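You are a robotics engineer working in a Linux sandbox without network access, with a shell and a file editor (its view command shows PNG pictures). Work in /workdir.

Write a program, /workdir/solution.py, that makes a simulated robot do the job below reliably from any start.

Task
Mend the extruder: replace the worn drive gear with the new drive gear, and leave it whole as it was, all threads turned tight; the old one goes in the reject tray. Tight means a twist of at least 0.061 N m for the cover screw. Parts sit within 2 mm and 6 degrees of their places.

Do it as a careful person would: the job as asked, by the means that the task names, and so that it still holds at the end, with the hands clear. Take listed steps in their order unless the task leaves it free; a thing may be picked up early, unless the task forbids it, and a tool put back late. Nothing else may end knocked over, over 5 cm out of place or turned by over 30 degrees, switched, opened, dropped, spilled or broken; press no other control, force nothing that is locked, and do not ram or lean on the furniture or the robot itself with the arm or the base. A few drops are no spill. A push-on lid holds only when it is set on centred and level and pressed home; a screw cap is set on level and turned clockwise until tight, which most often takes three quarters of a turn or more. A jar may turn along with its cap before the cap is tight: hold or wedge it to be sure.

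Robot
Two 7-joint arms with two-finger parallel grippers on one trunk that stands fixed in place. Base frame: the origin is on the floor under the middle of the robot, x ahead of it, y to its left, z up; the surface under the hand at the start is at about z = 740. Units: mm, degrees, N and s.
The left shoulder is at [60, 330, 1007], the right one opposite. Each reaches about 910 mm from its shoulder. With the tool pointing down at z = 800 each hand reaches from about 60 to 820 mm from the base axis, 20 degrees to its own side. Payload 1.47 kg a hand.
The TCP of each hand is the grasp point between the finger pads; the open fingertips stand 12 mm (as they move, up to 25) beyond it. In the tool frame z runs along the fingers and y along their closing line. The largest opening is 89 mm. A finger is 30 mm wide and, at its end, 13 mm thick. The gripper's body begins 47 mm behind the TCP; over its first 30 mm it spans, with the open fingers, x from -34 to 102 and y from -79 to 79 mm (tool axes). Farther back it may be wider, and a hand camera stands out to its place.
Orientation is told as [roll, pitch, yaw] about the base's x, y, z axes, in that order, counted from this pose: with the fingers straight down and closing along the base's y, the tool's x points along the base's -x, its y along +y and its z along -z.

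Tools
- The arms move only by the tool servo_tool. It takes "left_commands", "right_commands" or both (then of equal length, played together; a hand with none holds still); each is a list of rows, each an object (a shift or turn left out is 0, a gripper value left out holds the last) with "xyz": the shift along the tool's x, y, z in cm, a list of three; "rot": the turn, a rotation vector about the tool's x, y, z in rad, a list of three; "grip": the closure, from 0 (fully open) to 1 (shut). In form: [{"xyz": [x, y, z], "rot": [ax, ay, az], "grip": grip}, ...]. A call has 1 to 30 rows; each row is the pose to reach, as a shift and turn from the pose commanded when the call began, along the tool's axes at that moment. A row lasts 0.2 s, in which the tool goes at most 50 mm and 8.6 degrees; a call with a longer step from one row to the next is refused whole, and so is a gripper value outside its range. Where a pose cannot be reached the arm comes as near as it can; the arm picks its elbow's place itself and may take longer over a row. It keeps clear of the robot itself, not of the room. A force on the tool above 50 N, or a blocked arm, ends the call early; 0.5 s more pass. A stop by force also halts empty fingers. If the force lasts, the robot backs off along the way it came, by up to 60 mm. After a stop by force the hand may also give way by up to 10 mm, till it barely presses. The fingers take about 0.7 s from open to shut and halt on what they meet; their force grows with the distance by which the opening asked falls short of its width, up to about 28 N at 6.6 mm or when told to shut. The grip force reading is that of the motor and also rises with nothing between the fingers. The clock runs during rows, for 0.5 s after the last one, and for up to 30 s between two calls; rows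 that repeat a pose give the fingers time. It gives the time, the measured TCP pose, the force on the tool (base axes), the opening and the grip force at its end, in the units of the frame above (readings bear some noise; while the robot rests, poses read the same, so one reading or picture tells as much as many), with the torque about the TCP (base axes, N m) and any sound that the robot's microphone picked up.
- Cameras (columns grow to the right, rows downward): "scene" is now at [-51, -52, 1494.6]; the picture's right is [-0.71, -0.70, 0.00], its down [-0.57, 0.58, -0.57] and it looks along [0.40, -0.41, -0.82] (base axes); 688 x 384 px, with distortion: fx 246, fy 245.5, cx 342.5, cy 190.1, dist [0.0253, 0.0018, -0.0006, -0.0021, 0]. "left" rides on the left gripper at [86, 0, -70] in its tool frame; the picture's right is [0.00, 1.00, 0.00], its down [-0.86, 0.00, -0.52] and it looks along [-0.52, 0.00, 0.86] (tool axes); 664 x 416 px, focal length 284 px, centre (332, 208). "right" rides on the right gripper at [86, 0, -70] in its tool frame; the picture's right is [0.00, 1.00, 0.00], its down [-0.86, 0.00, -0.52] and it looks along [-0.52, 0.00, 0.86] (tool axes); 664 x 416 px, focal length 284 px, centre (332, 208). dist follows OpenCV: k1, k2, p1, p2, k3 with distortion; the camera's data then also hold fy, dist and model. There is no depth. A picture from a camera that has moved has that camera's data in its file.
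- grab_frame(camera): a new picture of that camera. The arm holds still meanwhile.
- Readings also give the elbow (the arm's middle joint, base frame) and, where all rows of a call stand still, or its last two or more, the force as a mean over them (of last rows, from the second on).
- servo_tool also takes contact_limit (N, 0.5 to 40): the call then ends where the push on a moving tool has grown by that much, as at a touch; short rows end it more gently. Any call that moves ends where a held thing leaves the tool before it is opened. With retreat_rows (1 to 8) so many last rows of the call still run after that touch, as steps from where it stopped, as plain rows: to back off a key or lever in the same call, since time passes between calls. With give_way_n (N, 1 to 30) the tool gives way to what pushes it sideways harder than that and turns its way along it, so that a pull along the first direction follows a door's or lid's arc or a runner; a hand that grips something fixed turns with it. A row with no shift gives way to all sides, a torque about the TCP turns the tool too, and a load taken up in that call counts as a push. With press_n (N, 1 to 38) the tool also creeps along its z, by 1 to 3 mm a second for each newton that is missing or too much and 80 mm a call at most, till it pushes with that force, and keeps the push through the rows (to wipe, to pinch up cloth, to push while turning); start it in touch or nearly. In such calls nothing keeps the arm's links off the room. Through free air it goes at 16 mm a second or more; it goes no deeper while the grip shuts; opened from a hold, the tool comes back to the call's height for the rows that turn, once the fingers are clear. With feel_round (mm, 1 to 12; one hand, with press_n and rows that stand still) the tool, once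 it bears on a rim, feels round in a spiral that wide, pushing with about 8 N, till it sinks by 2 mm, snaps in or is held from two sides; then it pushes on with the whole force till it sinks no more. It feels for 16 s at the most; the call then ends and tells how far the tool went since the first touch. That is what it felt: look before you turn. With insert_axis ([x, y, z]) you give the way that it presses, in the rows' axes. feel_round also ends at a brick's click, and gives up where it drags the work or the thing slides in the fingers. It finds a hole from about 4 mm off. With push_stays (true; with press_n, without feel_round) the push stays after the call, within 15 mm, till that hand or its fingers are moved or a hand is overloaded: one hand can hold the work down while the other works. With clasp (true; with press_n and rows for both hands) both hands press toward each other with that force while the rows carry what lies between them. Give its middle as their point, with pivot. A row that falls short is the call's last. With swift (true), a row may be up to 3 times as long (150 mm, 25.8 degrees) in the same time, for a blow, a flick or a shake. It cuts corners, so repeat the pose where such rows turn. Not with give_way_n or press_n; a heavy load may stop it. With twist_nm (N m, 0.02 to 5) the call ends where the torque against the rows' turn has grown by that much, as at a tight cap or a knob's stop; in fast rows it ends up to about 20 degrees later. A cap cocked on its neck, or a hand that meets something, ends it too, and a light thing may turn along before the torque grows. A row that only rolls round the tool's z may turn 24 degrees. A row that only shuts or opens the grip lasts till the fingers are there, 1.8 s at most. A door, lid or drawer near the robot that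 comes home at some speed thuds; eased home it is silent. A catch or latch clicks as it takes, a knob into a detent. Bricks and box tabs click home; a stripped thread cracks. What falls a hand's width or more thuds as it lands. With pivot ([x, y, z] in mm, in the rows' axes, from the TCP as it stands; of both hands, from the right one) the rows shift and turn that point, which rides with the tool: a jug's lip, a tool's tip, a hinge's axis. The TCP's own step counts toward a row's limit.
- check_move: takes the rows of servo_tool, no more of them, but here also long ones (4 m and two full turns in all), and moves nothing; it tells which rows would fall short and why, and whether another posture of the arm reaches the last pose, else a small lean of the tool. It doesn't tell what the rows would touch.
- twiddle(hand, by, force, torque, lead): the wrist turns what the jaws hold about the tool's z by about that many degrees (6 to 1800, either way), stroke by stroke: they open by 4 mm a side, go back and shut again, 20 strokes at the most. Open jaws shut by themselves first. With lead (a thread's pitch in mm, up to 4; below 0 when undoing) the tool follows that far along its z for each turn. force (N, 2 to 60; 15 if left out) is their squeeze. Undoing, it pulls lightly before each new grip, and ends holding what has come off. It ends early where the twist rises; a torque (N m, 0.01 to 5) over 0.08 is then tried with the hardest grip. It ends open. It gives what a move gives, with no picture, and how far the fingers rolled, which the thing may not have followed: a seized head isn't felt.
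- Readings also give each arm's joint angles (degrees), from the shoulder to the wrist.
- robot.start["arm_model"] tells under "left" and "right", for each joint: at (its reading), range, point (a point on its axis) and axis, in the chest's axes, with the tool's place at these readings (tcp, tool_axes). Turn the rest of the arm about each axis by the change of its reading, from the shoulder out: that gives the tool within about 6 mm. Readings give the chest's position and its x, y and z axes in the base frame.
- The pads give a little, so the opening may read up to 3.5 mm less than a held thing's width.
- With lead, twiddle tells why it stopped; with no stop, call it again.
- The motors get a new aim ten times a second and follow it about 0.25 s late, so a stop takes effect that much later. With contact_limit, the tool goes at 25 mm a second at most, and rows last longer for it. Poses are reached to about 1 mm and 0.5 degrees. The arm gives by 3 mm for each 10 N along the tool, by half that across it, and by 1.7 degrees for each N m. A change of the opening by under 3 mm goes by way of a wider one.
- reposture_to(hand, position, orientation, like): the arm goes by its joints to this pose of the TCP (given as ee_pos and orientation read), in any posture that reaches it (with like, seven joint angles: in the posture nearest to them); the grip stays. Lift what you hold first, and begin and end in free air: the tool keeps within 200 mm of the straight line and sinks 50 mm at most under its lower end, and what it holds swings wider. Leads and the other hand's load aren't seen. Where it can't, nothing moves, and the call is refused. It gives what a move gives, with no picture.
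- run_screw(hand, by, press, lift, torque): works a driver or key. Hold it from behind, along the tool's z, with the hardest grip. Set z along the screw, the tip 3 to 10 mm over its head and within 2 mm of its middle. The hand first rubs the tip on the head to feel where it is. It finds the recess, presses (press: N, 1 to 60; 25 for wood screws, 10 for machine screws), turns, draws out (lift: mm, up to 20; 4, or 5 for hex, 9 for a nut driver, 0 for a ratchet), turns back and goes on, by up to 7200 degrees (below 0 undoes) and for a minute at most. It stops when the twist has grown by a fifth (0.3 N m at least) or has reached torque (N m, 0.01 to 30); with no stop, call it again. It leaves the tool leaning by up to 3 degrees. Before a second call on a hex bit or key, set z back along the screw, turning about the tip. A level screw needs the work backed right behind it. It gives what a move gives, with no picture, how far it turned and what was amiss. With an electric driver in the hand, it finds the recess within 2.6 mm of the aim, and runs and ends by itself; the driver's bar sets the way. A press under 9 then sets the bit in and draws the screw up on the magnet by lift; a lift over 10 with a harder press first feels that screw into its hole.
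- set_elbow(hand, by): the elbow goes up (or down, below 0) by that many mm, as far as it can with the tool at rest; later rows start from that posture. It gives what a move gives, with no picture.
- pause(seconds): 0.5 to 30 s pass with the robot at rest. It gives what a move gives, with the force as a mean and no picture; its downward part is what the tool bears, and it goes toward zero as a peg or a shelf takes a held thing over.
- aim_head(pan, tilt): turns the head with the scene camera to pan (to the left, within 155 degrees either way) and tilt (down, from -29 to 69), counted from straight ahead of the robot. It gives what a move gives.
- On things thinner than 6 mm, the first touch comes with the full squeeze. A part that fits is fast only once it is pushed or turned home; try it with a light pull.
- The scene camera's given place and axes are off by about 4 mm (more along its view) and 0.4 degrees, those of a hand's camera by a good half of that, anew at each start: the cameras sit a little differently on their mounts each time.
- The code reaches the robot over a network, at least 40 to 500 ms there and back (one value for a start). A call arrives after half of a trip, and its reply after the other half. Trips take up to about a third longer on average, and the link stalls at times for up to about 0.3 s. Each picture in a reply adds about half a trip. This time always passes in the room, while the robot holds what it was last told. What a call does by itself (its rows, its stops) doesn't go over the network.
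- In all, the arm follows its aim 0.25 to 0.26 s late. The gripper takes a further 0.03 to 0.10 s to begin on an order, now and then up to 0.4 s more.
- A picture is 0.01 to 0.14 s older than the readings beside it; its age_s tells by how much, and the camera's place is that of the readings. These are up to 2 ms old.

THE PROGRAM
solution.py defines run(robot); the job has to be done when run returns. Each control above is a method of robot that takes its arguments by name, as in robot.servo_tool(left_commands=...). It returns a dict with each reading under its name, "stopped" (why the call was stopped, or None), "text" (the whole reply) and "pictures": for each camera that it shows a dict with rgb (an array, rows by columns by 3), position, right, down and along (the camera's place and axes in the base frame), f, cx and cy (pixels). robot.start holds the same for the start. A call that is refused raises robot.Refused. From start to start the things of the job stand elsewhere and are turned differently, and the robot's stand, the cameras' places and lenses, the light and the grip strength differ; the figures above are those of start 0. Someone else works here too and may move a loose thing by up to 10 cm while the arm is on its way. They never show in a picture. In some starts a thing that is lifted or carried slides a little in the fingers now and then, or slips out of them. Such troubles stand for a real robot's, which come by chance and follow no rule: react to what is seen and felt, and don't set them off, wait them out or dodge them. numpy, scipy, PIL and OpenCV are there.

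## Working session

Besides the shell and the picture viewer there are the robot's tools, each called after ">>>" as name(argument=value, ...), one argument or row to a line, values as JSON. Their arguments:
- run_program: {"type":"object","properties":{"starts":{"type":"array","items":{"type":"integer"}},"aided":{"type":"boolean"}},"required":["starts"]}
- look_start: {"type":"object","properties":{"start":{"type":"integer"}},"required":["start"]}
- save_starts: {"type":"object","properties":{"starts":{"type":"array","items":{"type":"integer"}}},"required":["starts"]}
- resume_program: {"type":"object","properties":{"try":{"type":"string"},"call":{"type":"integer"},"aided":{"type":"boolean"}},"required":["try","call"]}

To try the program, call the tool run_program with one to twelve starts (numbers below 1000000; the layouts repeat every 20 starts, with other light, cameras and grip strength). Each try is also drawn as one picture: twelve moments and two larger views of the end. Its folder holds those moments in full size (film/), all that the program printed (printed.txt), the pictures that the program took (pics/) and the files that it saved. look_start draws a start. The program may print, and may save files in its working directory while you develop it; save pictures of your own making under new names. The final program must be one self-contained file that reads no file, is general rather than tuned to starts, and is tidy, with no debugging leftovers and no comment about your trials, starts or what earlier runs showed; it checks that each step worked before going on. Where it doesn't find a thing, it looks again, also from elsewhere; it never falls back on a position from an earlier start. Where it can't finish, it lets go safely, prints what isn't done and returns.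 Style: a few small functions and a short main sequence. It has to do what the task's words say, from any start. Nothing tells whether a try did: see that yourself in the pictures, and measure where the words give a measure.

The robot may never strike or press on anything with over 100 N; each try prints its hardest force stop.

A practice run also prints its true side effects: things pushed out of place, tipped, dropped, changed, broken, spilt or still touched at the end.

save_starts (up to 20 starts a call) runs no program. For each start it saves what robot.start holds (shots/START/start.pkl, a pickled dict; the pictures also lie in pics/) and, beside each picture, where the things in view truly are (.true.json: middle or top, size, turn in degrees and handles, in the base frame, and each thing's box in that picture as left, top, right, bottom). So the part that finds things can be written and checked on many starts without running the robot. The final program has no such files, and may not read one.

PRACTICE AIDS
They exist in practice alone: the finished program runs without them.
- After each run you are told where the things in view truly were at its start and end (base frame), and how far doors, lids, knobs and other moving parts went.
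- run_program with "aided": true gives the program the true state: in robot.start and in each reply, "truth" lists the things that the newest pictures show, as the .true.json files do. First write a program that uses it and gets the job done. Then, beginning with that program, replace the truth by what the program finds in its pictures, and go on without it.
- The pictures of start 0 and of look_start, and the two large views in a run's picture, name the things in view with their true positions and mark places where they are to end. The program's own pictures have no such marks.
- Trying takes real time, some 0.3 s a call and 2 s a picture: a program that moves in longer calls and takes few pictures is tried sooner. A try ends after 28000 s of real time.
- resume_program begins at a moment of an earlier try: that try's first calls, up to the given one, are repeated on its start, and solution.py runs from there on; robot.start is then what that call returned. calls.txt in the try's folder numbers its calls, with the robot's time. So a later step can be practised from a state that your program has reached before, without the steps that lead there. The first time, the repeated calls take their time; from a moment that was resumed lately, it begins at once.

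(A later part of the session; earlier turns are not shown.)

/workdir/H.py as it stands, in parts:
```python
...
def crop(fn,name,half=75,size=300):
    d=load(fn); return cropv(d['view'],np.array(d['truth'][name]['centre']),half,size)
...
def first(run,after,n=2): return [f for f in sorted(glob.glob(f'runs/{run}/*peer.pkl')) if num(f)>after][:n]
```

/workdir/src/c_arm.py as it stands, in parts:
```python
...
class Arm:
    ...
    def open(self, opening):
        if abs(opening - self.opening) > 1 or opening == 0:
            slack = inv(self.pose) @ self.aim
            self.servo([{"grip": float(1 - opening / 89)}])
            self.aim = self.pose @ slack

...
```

>>> run_program(
  starts=[60,62,63,64,65,66,67,68],
  aided=true,
)

```text
start 60: the program ran to its end; ended at 758 s after 256 calls; force stops 0; side effects: none; picture: runs/037_start60/film.png
truly, at the start (base frame, mm): extruder middle [323.0, -150.0, 786.0], turned -37.0 degrees; extruder cover middle [324.0, -148.0, 824.0], turned -37.0 degrees; new drive gear middle [447.0, -142.0, 755.0], turned -79.0 degrees; reject top [464.0, -318.0, 752.0], turned -91.0 degrees; extruder kit board middle [388.0, -117.0, 770.0], turned -91.0 degrees; hex screwdriver middle [324.0, -306.0, 809.0], turned -91.0 degrees; extruder leaflet middle [713.0, -151.0, 873.0], turned -99.0 degrees; reject tray middle [464.0, -318.0, 759.0], turned -91.0 degrees
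truly, at the end (base frame, mm): extruder middle [323.0, -149.0, 786.0], turned -36.0 degrees; extruder cover middle [390.0, -41.0, 752.0], turned -37.0 degrees; new drive gear middle [323.0, -149.0, 812.0], turned -112.0 degrees; cover screw middle [402.0, -25.0, 758.0], turned -37.0 degrees; worn drive gear middle [462.0, -324.0, 760.0], turned 98.0 degrees; reject top [464.0, -318.0, 752.0], turned -91.0 degrees; extruder kit board middle [388.0, -117.0, 770.0], turned -91.0 degrees; hex screwdriver middle [324.0, -306.0, 809.0], turned -91.0 degrees; reject tray middle [464.0, -318.0, 759.0], turned -91.0 degrees; extruder leaflet middle [713.0, -151.0, 873.0], turned -99.0 degrees
wrong worn gear
snags 2

start 62: the program ran to its end; ended at 596 s after 221 calls; force stops 0; side effects: none; picture: runs/037_start62/film.png
truly, at the start (base frame, mm): extruder middle [437.0, 26.0, 786.0], turned -64.0 degrees; extruder cover middle [439.0, 26.0, 824.0], turned -64.0 degrees; new drive gear middle [253.0, 117.0, 755.0], turned 148.0 degrees; cover screw middle [456.0, 35.0, 823.0], turned -64.0 degrees; reject top [465.0, -171.0, 752.0], turned -91.0 degrees; hex screwdriver middle [325.0, -159.0, 809.0], turned -91.0 degrees; reject tray middle [465.0, -171.0, 759.0], turned -91.0 degrees; extruder kit board middle [387.0, 30.0, 770.0], turned -91.0 degrees; extruder leaflet middle [679.0, 24.0, 873.0], turned -90.0 degrees
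truly, at the end (base frame, mm): extruder middle [438.0, 26.0, 786.0], turned -64.0 degrees; extruder cover middle [362.0, 147.0, 752.0], turned -64.0 degrees; new drive gear middle [438.0, 26.0, 812.0], turned -28.0 degrees; cover screw middle [381.0, 156.0, 758.0], turned -33.0 degrees; worn drive gear middle [466.0, -170.0, 759.0], turned 25.0 degrees; reject top [466.0, -171.0, 752.0], turned -91.0 degrees; extruder kit board middle [387.0, 30.0, 770.0], turned -91.0 degrees; hex screwdriver middle [325.0, -159.0, 809.0], turned -91.0 degrees; reject tray middle [466.0, -171.0, 759.0], turned -91.0 degrees; extruder leaflet middle [679.0, 24.0, 873.0], turned -90.0 degrees
snags 2

start 63: the program ran to its end; ended at 534 s after 199 calls; force stops 0; side effects: none; picture: runs/037_start63/film.png
truly, at the start (base frame, mm): extruder middle [468.0, -54.0, 786.0], turned -106.0 degrees; extruder cover middle [469.0, -54.0, 824.0], turned -106.0 degrees; new drive gear middle [340.0, -147.0, 755.0], turned 67.0 degrees; cover screw middle [488.0, -60.0, 823.0], turned -106.0 degrees; reject top [507.0, -294.0, 752.0], turned -90.0 degrees; extruder kit board middle [427.0, -95.0, 770.0], turned -90.0 degrees; hex screwdriver middle [367.0, -285.0, 809.0], turned -90.0 degrees; extruder leaflet middle [737.0, -24.0, 873.0], turned -97.0 degrees; reject tray middle [507.0, -294.0, 759.0], turned -90.0 degrees
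truly, at the end (base frame, mm): extruder middle [468.0, -54.0, 786.0], turned -106.0 degrees; extruder cover middle [410.0, 133.0, 752.0], turned -106.0 degrees; new drive gear middle [468.0, -54.0, 812.0], turned 31.0 degrees; cover screw middle [429.0, 129.0, 758.0], turned 33.0 degrees; worn drive gear middle [511.0, -294.0, 759.0], turned -145.0 degrees; reject top [511.0, -294.0, 752.0], turned -87.0 degrees; extruder kit board middle [427.0, -95.0, 770.0], turned -90.0 degrees; hex screwdriver middle [367.0, -285.0, 809.0], turned -90.0 degrees; extruder leaflet middle [737.0, -24.0, 873.0], turned -97.0 degrees; reject tray middle [511.0, -294.0, 759.0], turned -87.0 degrees
snags 2

start 64: the program ran to its end; ended at 923 s after 358 calls; force stops 4, the hardest at 59 N; side effects: none; picture: runs/037_start64/film.png
truly, at the start (base frame, mm): extruder middle [462.0, 119.0, 786.0], turned -133.0 degrees; extruder cover middle [463.0, 118.0, 824.0], turned -133.0 degrees; new drive gear middle [337.0, 152.0, 755.0], turned -93.0 degrees; cover screw middle [477.0, 104.0, 823.0], turned -133.0 degrees; reject top [473.0, -112.0, 752.0], turned -93.0 degrees; hex screwdriver middle [333.0, -96.0, 809.0], turned -93.0 degrees; reject tray middle [473.0, -112.0, 759.0], turned -93.0 degrees; extruder leaflet middle [730.0, 111.0, 873.0], turned -88.0 degrees; extruder kit board middle [402.0, 91.0, 770.0], turned -93.0 degrees
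truly, at the end (base frame, mm): extruder middle [459.0, 123.0, 786.0], turned -138.0 degrees; extruder cover middle [320.0, 14.0, 752.0], turned -133.0 degrees; new drive gear middle [420.0, 88.0, 767.0], turned 14.0 degrees; cover screw middle [335.0, 1.0, 758.0], turned -132.0 degrees; worn drive gear middle [474.0, -110.0, 759.0], turned 48.0 degrees; reject top [473.0, -112.0, 752.0], turned -93.0 degrees; extruder kit board middle [402.0, 91.0, 770.0], turned -93.0 degrees; hex screwdriver middle [334.0, -96.0, 809.0], turned -93.0 degrees; reject tray middle [473.0, -112.0, 759.0], turned -93.0 degrees; extruder leaflet middle [730.0, 111.0, 873.0], turned -88.0 degrees
wrong new gear
Not done (the fingers have met something over the new gear): fitting the new gear
snags 13

start 65: the program ran to its end; ended at 566 s after 211 calls; force stops 0; side effects: none; picture: runs/037_start65/film.png
truly, at the start (base frame, mm): extruder middle [415.0, -64.0, 786.0], turned -77.0 degrees; extruder cover middle [417.0, -64.0, 824.0], turned -77.0 degrees; new drive gear middle [322.0, -78.0, 755.0], turned -111.0 degrees; cover screw middle [436.0, -59.0, 823.0], turned -77.0 degrees; reject top [522.0, -232.0, 752.0], turned -89.0 degrees; hex screwdriver middle [382.0, -224.0, 809.0], turned -89.0 degrees; extruder kit board middle [440.0, -33.0, 770.0], turned -89.0 degrees; reject tray middle [522.0, -232.0, 759.0], turned -89.0 degrees; extruder leaflet middle [759.0, -101.0, 873.0], turned -82.0 degrees
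truly, at the end (base frame, mm): extruder middle [416.0, -64.0, 786.0], turned -78.0 degrees; extruder cover middle [391.0, 73.0, 752.0], turned -77.0 degrees; new drive gear middle [416.0, -64.0, 812.0], turned 133.0 degrees; cover screw middle [410.0, 78.0, 758.0], turned -78.0 degrees; worn drive gear middle [523.0, -232.0, 759.0], turned 106.0 degrees; reject top [522.0, -232.0, 752.0], turned -89.0 degrees; extruder kit board middle [440.0, -33.0, 770.0], turned -89.0 degrees; hex screwdriver middle [382.0, -224.0, 809.0], turned -89.0 degrees; reject tray middle [522.0, -232.0, 759.0], turned -89.0 degrees; extruder leaflet middle [759.0, -101.0, 873.0], turned -82.0 degrees
snags 3

start 66: the program ran to its end; ended at 775 s after 254 calls; force stops 0; side effects: none; picture: runs/037_start66/film.png
truly, at the start (base frame, mm): extruder middle [461.0, 42.0, 787.0], turned -94.0 degrees; extruder cover middle [462.0, 42.0, 825.0], turned -94.0 degrees; new drive gear middle [339.0, 104.0, 755.0], turned -58.0 degrees; cover screw middle [482.0, 40.0, 824.0], turned -94.0 degrees; reject top [469.0, -83.0, 752.0], turned 1.0 degrees; hex screwdriver middle [373.0, -257.0, 809.0], turned -92.0 degrees; reject tray middle [469.0, -83.0, 759.0], turned 1.0 degrees; extruder kit board middle [438.0, -69.0, 770.0], turned -92.0 degrees
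truly, at the end (base frame, mm): extruder middle [462.0, 42.0, 787.0], turned -95.0 degrees; extruder cover middle [346.0, 15.0, 752.0], turned -94.0 degrees; new drive gear middle [462.0, 42.0, 813.0], turned -134.0 degrees; cover screw middle [364.0, 14.0, 758.0], turned 13.0 degrees; worn drive gear middle [462.0, -88.0, 760.0], turned -137.0 degrees; reject top [468.0, -81.0, 752.0], turned 2.0 degrees; reject tray middle [468.0, -81.0, 759.0], turned 2.0 degrees; extruder kit board middle [438.0, -69.0, 770.0], turned -92.0 degrees; hex screwdriver middle [373.0, -257.0, 809.0], turned -92.0 degrees; extruder leaflet middle [785.0, -86.0, 873.0], turned -77.0 degrees
wrong worn gear
snags 2

start 67: the program ran to its end; ended at 688 s after 226 calls; force stops 0; side effects: none; picture: runs/037_start67/film.png
truly, at the start (base frame, mm): extruder middle [327.0, 82.0, 786.0], turned -94.0 degrees; extruder cover middle [328.0, 82.0, 824.0], turned -94.0 degrees; new drive gear middle [306.0, 369.0, 755.0], turned 15.0 degrees; cover screw middle [348.0, 81.0, 823.0], turned -94.0 degrees; reject top [455.0, 199.0, 752.0], turned 74.0 degrees; hex screwdriver middle [335.0, -21.0, 809.0], turned -91.0 degrees; extruder kit board middle [399.0, 168.0, 770.0], turned -91.0 degrees; reject tray middle [455.0, 199.0, 759.0], turned 74.0 degrees; extruder leaflet middle [717.0, 169.0, 873.0], turned -99.0 degrees
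truly, at the end (base frame, mm): extruder middle [327.0, 82.0, 786.0], turned -94.0 degrees; extruder cover middle [476.0, -38.0, 752.0], turned -94.0 degrees; new drive gear middle [327.0, 82.0, 812.0], turned 129.0 degrees; cover screw middle [496.0, -40.0, 759.0], turned -146.0 degrees; worn drive gear middle [457.0, 195.0, 759.0], turned 26.0 degrees; reject top [455.0, 199.0, 752.0], turned 74.0 degrees; hex screwdriver middle [335.0, -21.0, 809.0], turned -91.0 degrees; extruder kit board middle [399.0, 168.0, 770.0], turned -91.0 degrees; reject tray middle [455.0, 199.0, 759.0], turned 74.0 degrees; extruder leaflet middle [717.0, 169.0, 873.0], turned -99.0 degrees
snags 2

start 68: the program ran to its end; ended at 777 s after 296 calls; force stops 0; side effects: none; picture: runs/037_start68/film.png
truly, at the start (base frame, mm): extruder middle [601.0, 94.0, 786.0], turned -111.0 degrees; extruder cover middle [602.0, 93.0, 824.0], turned -111.0 degrees; new drive gear middle [385.0, 208.0, 755.0], turned -126.0 degrees; cover screw middle [621.0, 86.0, 823.0], turned -111.0 degrees; reject top [457.0, -20.0, 752.0], turned 155.0 degrees; hex screwdriver middle [482.0, -147.0, 809.0], turned -90.0 degrees; reject tray middle [457.0, -20.0, 759.0], turned 155.0 degrees; extruder kit board middle [543.0, 43.0, 770.0], turned -90.0 degrees
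truly, at the end (base frame, mm): extruder middle [602.0, 94.0, 786.0], turned -111.0 degrees; extruder cover middle [543.0, 277.0, 752.0], turned -111.0 degrees; new drive gear middle [602.0, 94.0, 812.0], turned 120.0 degrees; worn drive gear middle [457.0, -20.0, 759.0], turned -20.0 degrees; reject top [457.0, -20.0, 752.0], turned 155.0 degrees; extruder kit board middle [543.0, 43.0, 770.0], turned -90.0 degrees; reject tray middle [457.0, -20.0, 759.0], turned 155.0 degrees; hex screwdriver middle [482.0, -147.0, 809.0], turned -90.0 degrees; extruder leaflet middle [879.0, -11.0, 873.0], turned -102.0 degrees
snags 5
```

```bash
cd /workdir; for s in 60 62 63 64 65 66 67 68; do echo "== $s"; W=100 ./S 037_start$s 20 | sed 1d | grep -v "set_aside\|heard snap"; done
```

```text
== 60
#99 FAULT worn gear [ 15.7 -2.5 100. 3. 0.1]
#111 SEEK ok [ 333.9 -160. 803.2 0. 1. ] T[334, -160, 811]-34.0/0
#123 drag_out worn gear
#139 SEEK WRONG [ 344.7 -164.1 766.5 152.9 79.4] T[397, -207, 756]47.0/90
#147 ORACLE [ 401.8 -211.3 756.1 142.8 87.5] 0.44 T[397, -207, 756]47.0/90
#188 SEEK ok [ 454.2 -325. 758.5 15.3 87.5] T[462, -324, 760]98.0/90
#207 FAULT new gear [-10.6 -0.3 99.4 -0.1 0.4]
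#227 SEEK ok [248.4 -77.8 748.5 0. 1.6] T[249, -79, 755]157.0/180
#252 > servo_tool {'press_n': 7} left [325.9, -145.3, 838] F [-2.2, 2.1, 5.7] w 15.80 rolled None he
#252 seat_load -> 0.21
== 62
#100 FAULT worn gear [ 55.2 -18.3 97.4 0. 0.1]
#112 SEEK ok [445.2 -31.5 758.2 0. 1.3] T[445, -32, 767]-64.0/0
#152 FAULT new gear [ -7.4 -0.7 100.6 -0. 0.3]
#172 SEEK ok [392.1 91.8 754.7 119.9 86.5] T[389, 98, 756]28.0/90
#217 > servo_tool {'press_n': 7} left [428.1, 22, 837.2] F [-0.8, -0.3, 1.5] w 15.60 rolled None hea
#217 seat_load -> 0.43
== 63
#100 FAULT worn gear [52.9 26.6 98.7 0. 0.3]
#112 SEEK ok [ 479.1 -112.6 759.4 0. 2.1] T[479, -113, 767]-103.0/0
#152 FAULT new gear [ 8.5 -1.2 97.2 0.2 0.2]
#173 SEEK ok [ 468.8 -152.5 747.4 -0. 3.7] T[467, -153, 755]-13.0/180
#195 > servo_tool {'press_n': 10, 'feel_round': 3} right [472, -55.2, 840] F [0.5, 0.4, -2.2] w 15.5
#195 seat_load -> 0.25
== 64
#83 FAULT worn gear [22.7 21.2 97.2 -0. 0.1]
#95 SEEK ok [450.4 75. 760. 0. 2.8] T[450, 75, 767]47.0/180
#152 FAULT new gear [36. -0.4 99.6 0. 0.6]
#164 SEEK ok [437.8 92.6 759.7 0. 0.6] T[437, 93, 767]20.0/0
#164 SNAG no arm has a clear way there
#170 SNAG the left arm was stopped:  5 (left hand): the force on the tool passed its limit at 55 N (
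#189 SEEK ok [438.3 92.9 758.6 -0. 2.4] T[437, 93, 767]20.0/0
#189 SNAG no arm has a clear way there
#195 SNAG the left arm was stopped:  5 (left hand): the force on the tool passed its limit at 59 N (
#230 SEEK WRONG None T[437, 93, 767]20.0/0
#238 ORACLE [437.9 93.8 759.5 19.9 4.3] 0.62 T[437, 93, 767]20.0/0
#238 SNAG no arm has a clear way there
#253 drag_out new gear
#261 SEEK ok [425.5 78.5 758.8 -0. 1. ] T[425, 79, 767]20.0/0
#273 SNAG the fingers have met something over the new gear
#284 SEEK ok [424.7 81.3 758.5 -0. 1.8] T[424, 81, 767]18.0/0
#292 SNAG the left arm was stopped:  2 (left hand): the force on the tool passed its limit at 58 N (
#303 SEEK ok [423.7 80.7 759.7 0. 1.7] T[424, 81, 767]18.0/0
#310 SNAG the right arm was stopped:  4 (right hand): the force on the tool passed its limit at 50 N
== 65
#81 FAULT worn gear [33.7 12. 96.3 -7.7 0.3]
#101 SEEK ok [ 451.5 -171.3 747.2 0. 0.5] T[451, -172, 755]106.0/180
#146 FAULT new gear [-32.4 -0.2 102.9 -0.3 0.1]
#158 SEEK ok [385.2 18.9 753.9 125.8 87.9] T[380, 23, 756]42.0/90
#184 SEEK ok [460.7 56.9 746.7 0. 2.4] T[461, 56, 755]43.0/180
#207 > servo_tool {'press_n': 10, 'feel_round': 3} right [417, -64.3, 841.4] F [1, -0.2, 0.1] w 16.0
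#207 seat_load -> 0.49
== 66
#83 FAULT worn gear [ 19.8 2.2 101.2 -0.1 0.3]
#119 SEEK WRONG None T[426, 10, 768]176.0/91
#127 ORACLE [426.6 16.6 766.7 -89. 87.8] 0.45 T[426, 10, 768]176.0/91
#171 SEEK ok [466.1 -92.8 758.5 -47. -89.8] T[462, -88, 760]-137.0/90
#215 FAULT new gear [-12.8 -44.5 103.4 38.8 0.2]
#227 SEEK ok [418.4 58.9 760.3 0. 1.4] T[418, 59, 769]-132.0/1
#250 > servo_tool {'press_n': 10, 'feel_round': 3} left [451.6, 42.7, 836] F [0, -1.6, 0.2] w 16.00 
#250 seat_load -> 0.94
== 67
#85 FAULT worn gear [-43. 40.6 98.9 -14.6 0.4]
#97 SEEK ok [370.8 122.8 759.2 0.1 4.7] T[370, 122, 767]-110.0/0
#155 FAULT new gear [-27.6 1.3 97.5 0.2 0.3]
#175 SEEK ok [268.8 194. 754.6 -88. -88.3] T[269, 202, 756]1.0/90
#222 > servo_tool {'press_n': 7} left [329.9, 81.6, 839.4] F [0.3, -2.6, 2.1] w 15.70 rolled None he
#222 seat_load -> 0.33
== 68
#100 FAULT worn gear [ 46. -28.2 100.7 -0.3 0.2]
#112 SEEK ok [557.5 59.1 759.9 0. 3.1] T[557, 59, 767]-111.0/0
#153 FAULT new gear [ 11.5 -0.7 101. 0. 0.4]
#173 SEEK ok [596.9 83.2 803.8 -0. 1.4] T[597, 83, 811]-166.0/0
#188 drag_out new gear
#204 SEEK ok [532.5 39.7 754.8 210.7 -87. ] T[539, 42, 756]124.0/90
#204 SNAG no arm has a clear way there
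#213 SNAG the fingers have met something over the new gear
#232 SEEK ok [533.5 37.9 755.3 215.6 -89.5] T[539, 42, 756]124.0/90
#259 SNAG the new gear is not where it was
#267 SEEK ok [490.5 151.8 746.7 -0. 1.8] T[491, 152, 755]171.0/0
#290 > servo_tool {'press_n': 7} right [593.7, 97, 838.7] F [-4.7, -3.6, 6.7] w 16.00 rolled None he
#291 seat_load -> 0.83
```

```bash
cd /workdir && grep examine runs/037_start60/log.txt | sed -n 2,3p | cut -c1-130; grep examine runs/037_start66/log.txt | head -4 | cut -c1-130; cat > v7.py <<'EOF'
exec(open('H.py').read())
cases=[('037_start60',123),('037_start60',131),('037_start66',86),('037_start66',95),('037_start64',198)]
rows=[]
for run,after in cases:
    fs=first(run,after)
    rows.append(np.vstack([crop(f,'new drive gear' if '64' in run else 'worn drive gear',100 if '60' in run else 60,300) for f in fs]))
cv2.imwrite('o.png',np.hstack(rows)[...,::-1])
EOF
python v7.py
```

```text
431s #131 examine worn gear -> ([ 402.5 -211.1  754.3  139.3   86.5] 0.48) T[397.0, -207.0, 756.0]47.0/90 (58.6)
475s #139 examine worn gear -> ([ 344.7 -164.1  766.5  152.9   79.4] 0.65) T[397.0, -207.0, 756.0]47.0/90 (71.0)
337s #95 examine worn gear -> ([504.9 -45.7 758.7  59.5  87. ] 0.28) T[426.0, 10.0, 768.0]176.0/91 (46.5)
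384s #103 examine worn gear -> ([361.9   1.4 755.7 178.6 -78.2] 0.23) T[426.0, 10.0, 768.0]176.0/91 (76.6)
416s #111 examine worn gear -> ([452.  -46.2 758.  -85.8 -81.1] 0.20) T[426.0, 10.0, 768.0]176.0/91 (67.3)
456s #119 examine worn gear -> ([424.6   2.3 769.7 264.6 -89.1] 0.35) T[426.0, 10.0, 768.0]176.0/91 (76.5)
```

View /workdir/o.png

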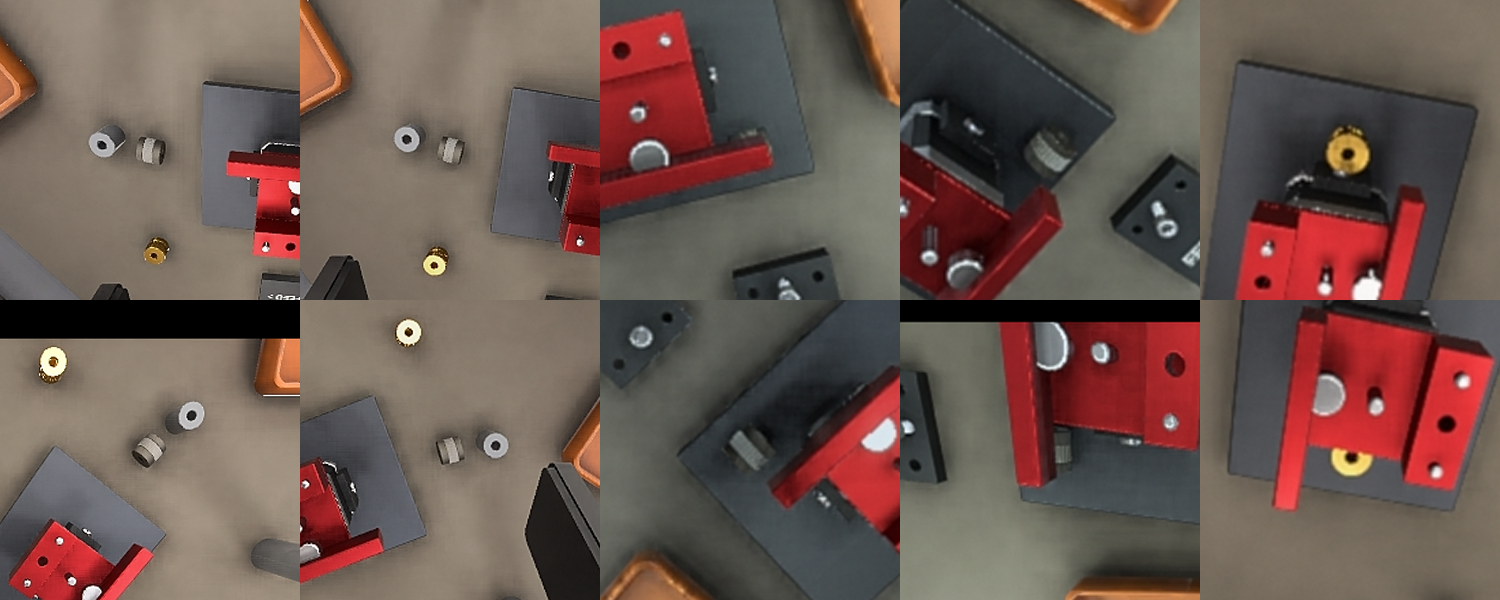

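```bash
cd /workdir && ls && wc -l src/* && cat mk.sh sub.py L S R
```

```text
H.py
L
R
S
__pycache__
col.py
dv.py
ed.py
emu.py
fault.py
fault2.py
fit0.py
gba.pkl
gba.py
geo.py
lib0.py
mk.sh
mont.py
o.png
offplan.py
offplan2.py
old
pics
res.py
restore.py
resume.txt
runs
shots
slips.py
solution.py
src
start0
sub.py
t1.py
t2.py
t3.py
t4.py
t5.py
tab.py
u1.py
u2.py
u3.py
u4.py
u5.py
u6.py
u7.py
u8.py
u9.py
v
v1.py
v2.py
v3.py
v4.py
v5.py
v6.py
v7.py
w1.py
w2.py
  218 src/a_base.py
  258 src/b_vision.py
  178 src/c_arm.py
  208 src/d_bench.py
  598 src/e_job.py
   79 src/z_dev.py
 1539 total
#!/bin/sh
cd /workdir; cat src/a_base.py src/b_vision.py src/c_arm.py src/d_bench.py src/e_job.py > solution.py
[ "$1" = final ] || cat src/z_dev.py $2 >> solution.py
python -m py_compile solution.py && wc -l solution.py
def sub(f,a,b):
    f='src/'+f+'.py'; s=open(f).read(); assert s.count(a)==1,(f,a,s.count(a)); open(f,'w').write(s.replace(a,b))
def between(f,a,z,b):
    f='src/'+f+'.py'; s=open(f).read(); assert s.count(a)==1,(f,a,s.count(a)); i=s.index(a); j=s.index(z,i+1) if z else len(s); open(f,'w').write(s[:i]+b+s[j:])
#!/bin/sh
# L run from-pattern [n]
sed -n "/$2/,\$p" runs/$1/log.txt | sed 's/rolled None //; s/heard None //; s/stopped in row//; s/; the commanded.*//; s/servo_tool //; s/   */ /g; s/ ([0-9.]*)$//; s/\.0,/,/g; s/\.0\]/]/g; s/ -*0\. -*0\. \]/]/; s/contact_limit/cl/' | head -${3:-400} | cut -c1-${W:-200}
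#!/bin/sh
# S run [n]: summary of faults
grep -E "FAULT|SNAG|SEEK|ORACLE|drag|set_aside|seat_load|snap|CRASH" runs/$1/log.txt | sed 's/   */ /g; s/\.0,/,/g; s/\.0\]/]/g; s/ ([0-9.]*)$//; s/stopped in row//; s/; the commanded.*//; s/ -> None//; s/^[0-9]*s //' | grep -v "left the tool" | uniq -f1 | head -${2:-12} | cut -c1-${W:-110}
#!/bin/sh
r=$(ls runs | tail -1); echo $r $(date +%H:%M); W=${W:-125} ./L $r "=====" 400 | grep -v "swing\|retrieve_gear\|let_go\|track extruder\|look_past\|line_up\|hand): touch\|calibrate" | sed 's/^[0-9]*s //' | head -${1:-40}
```

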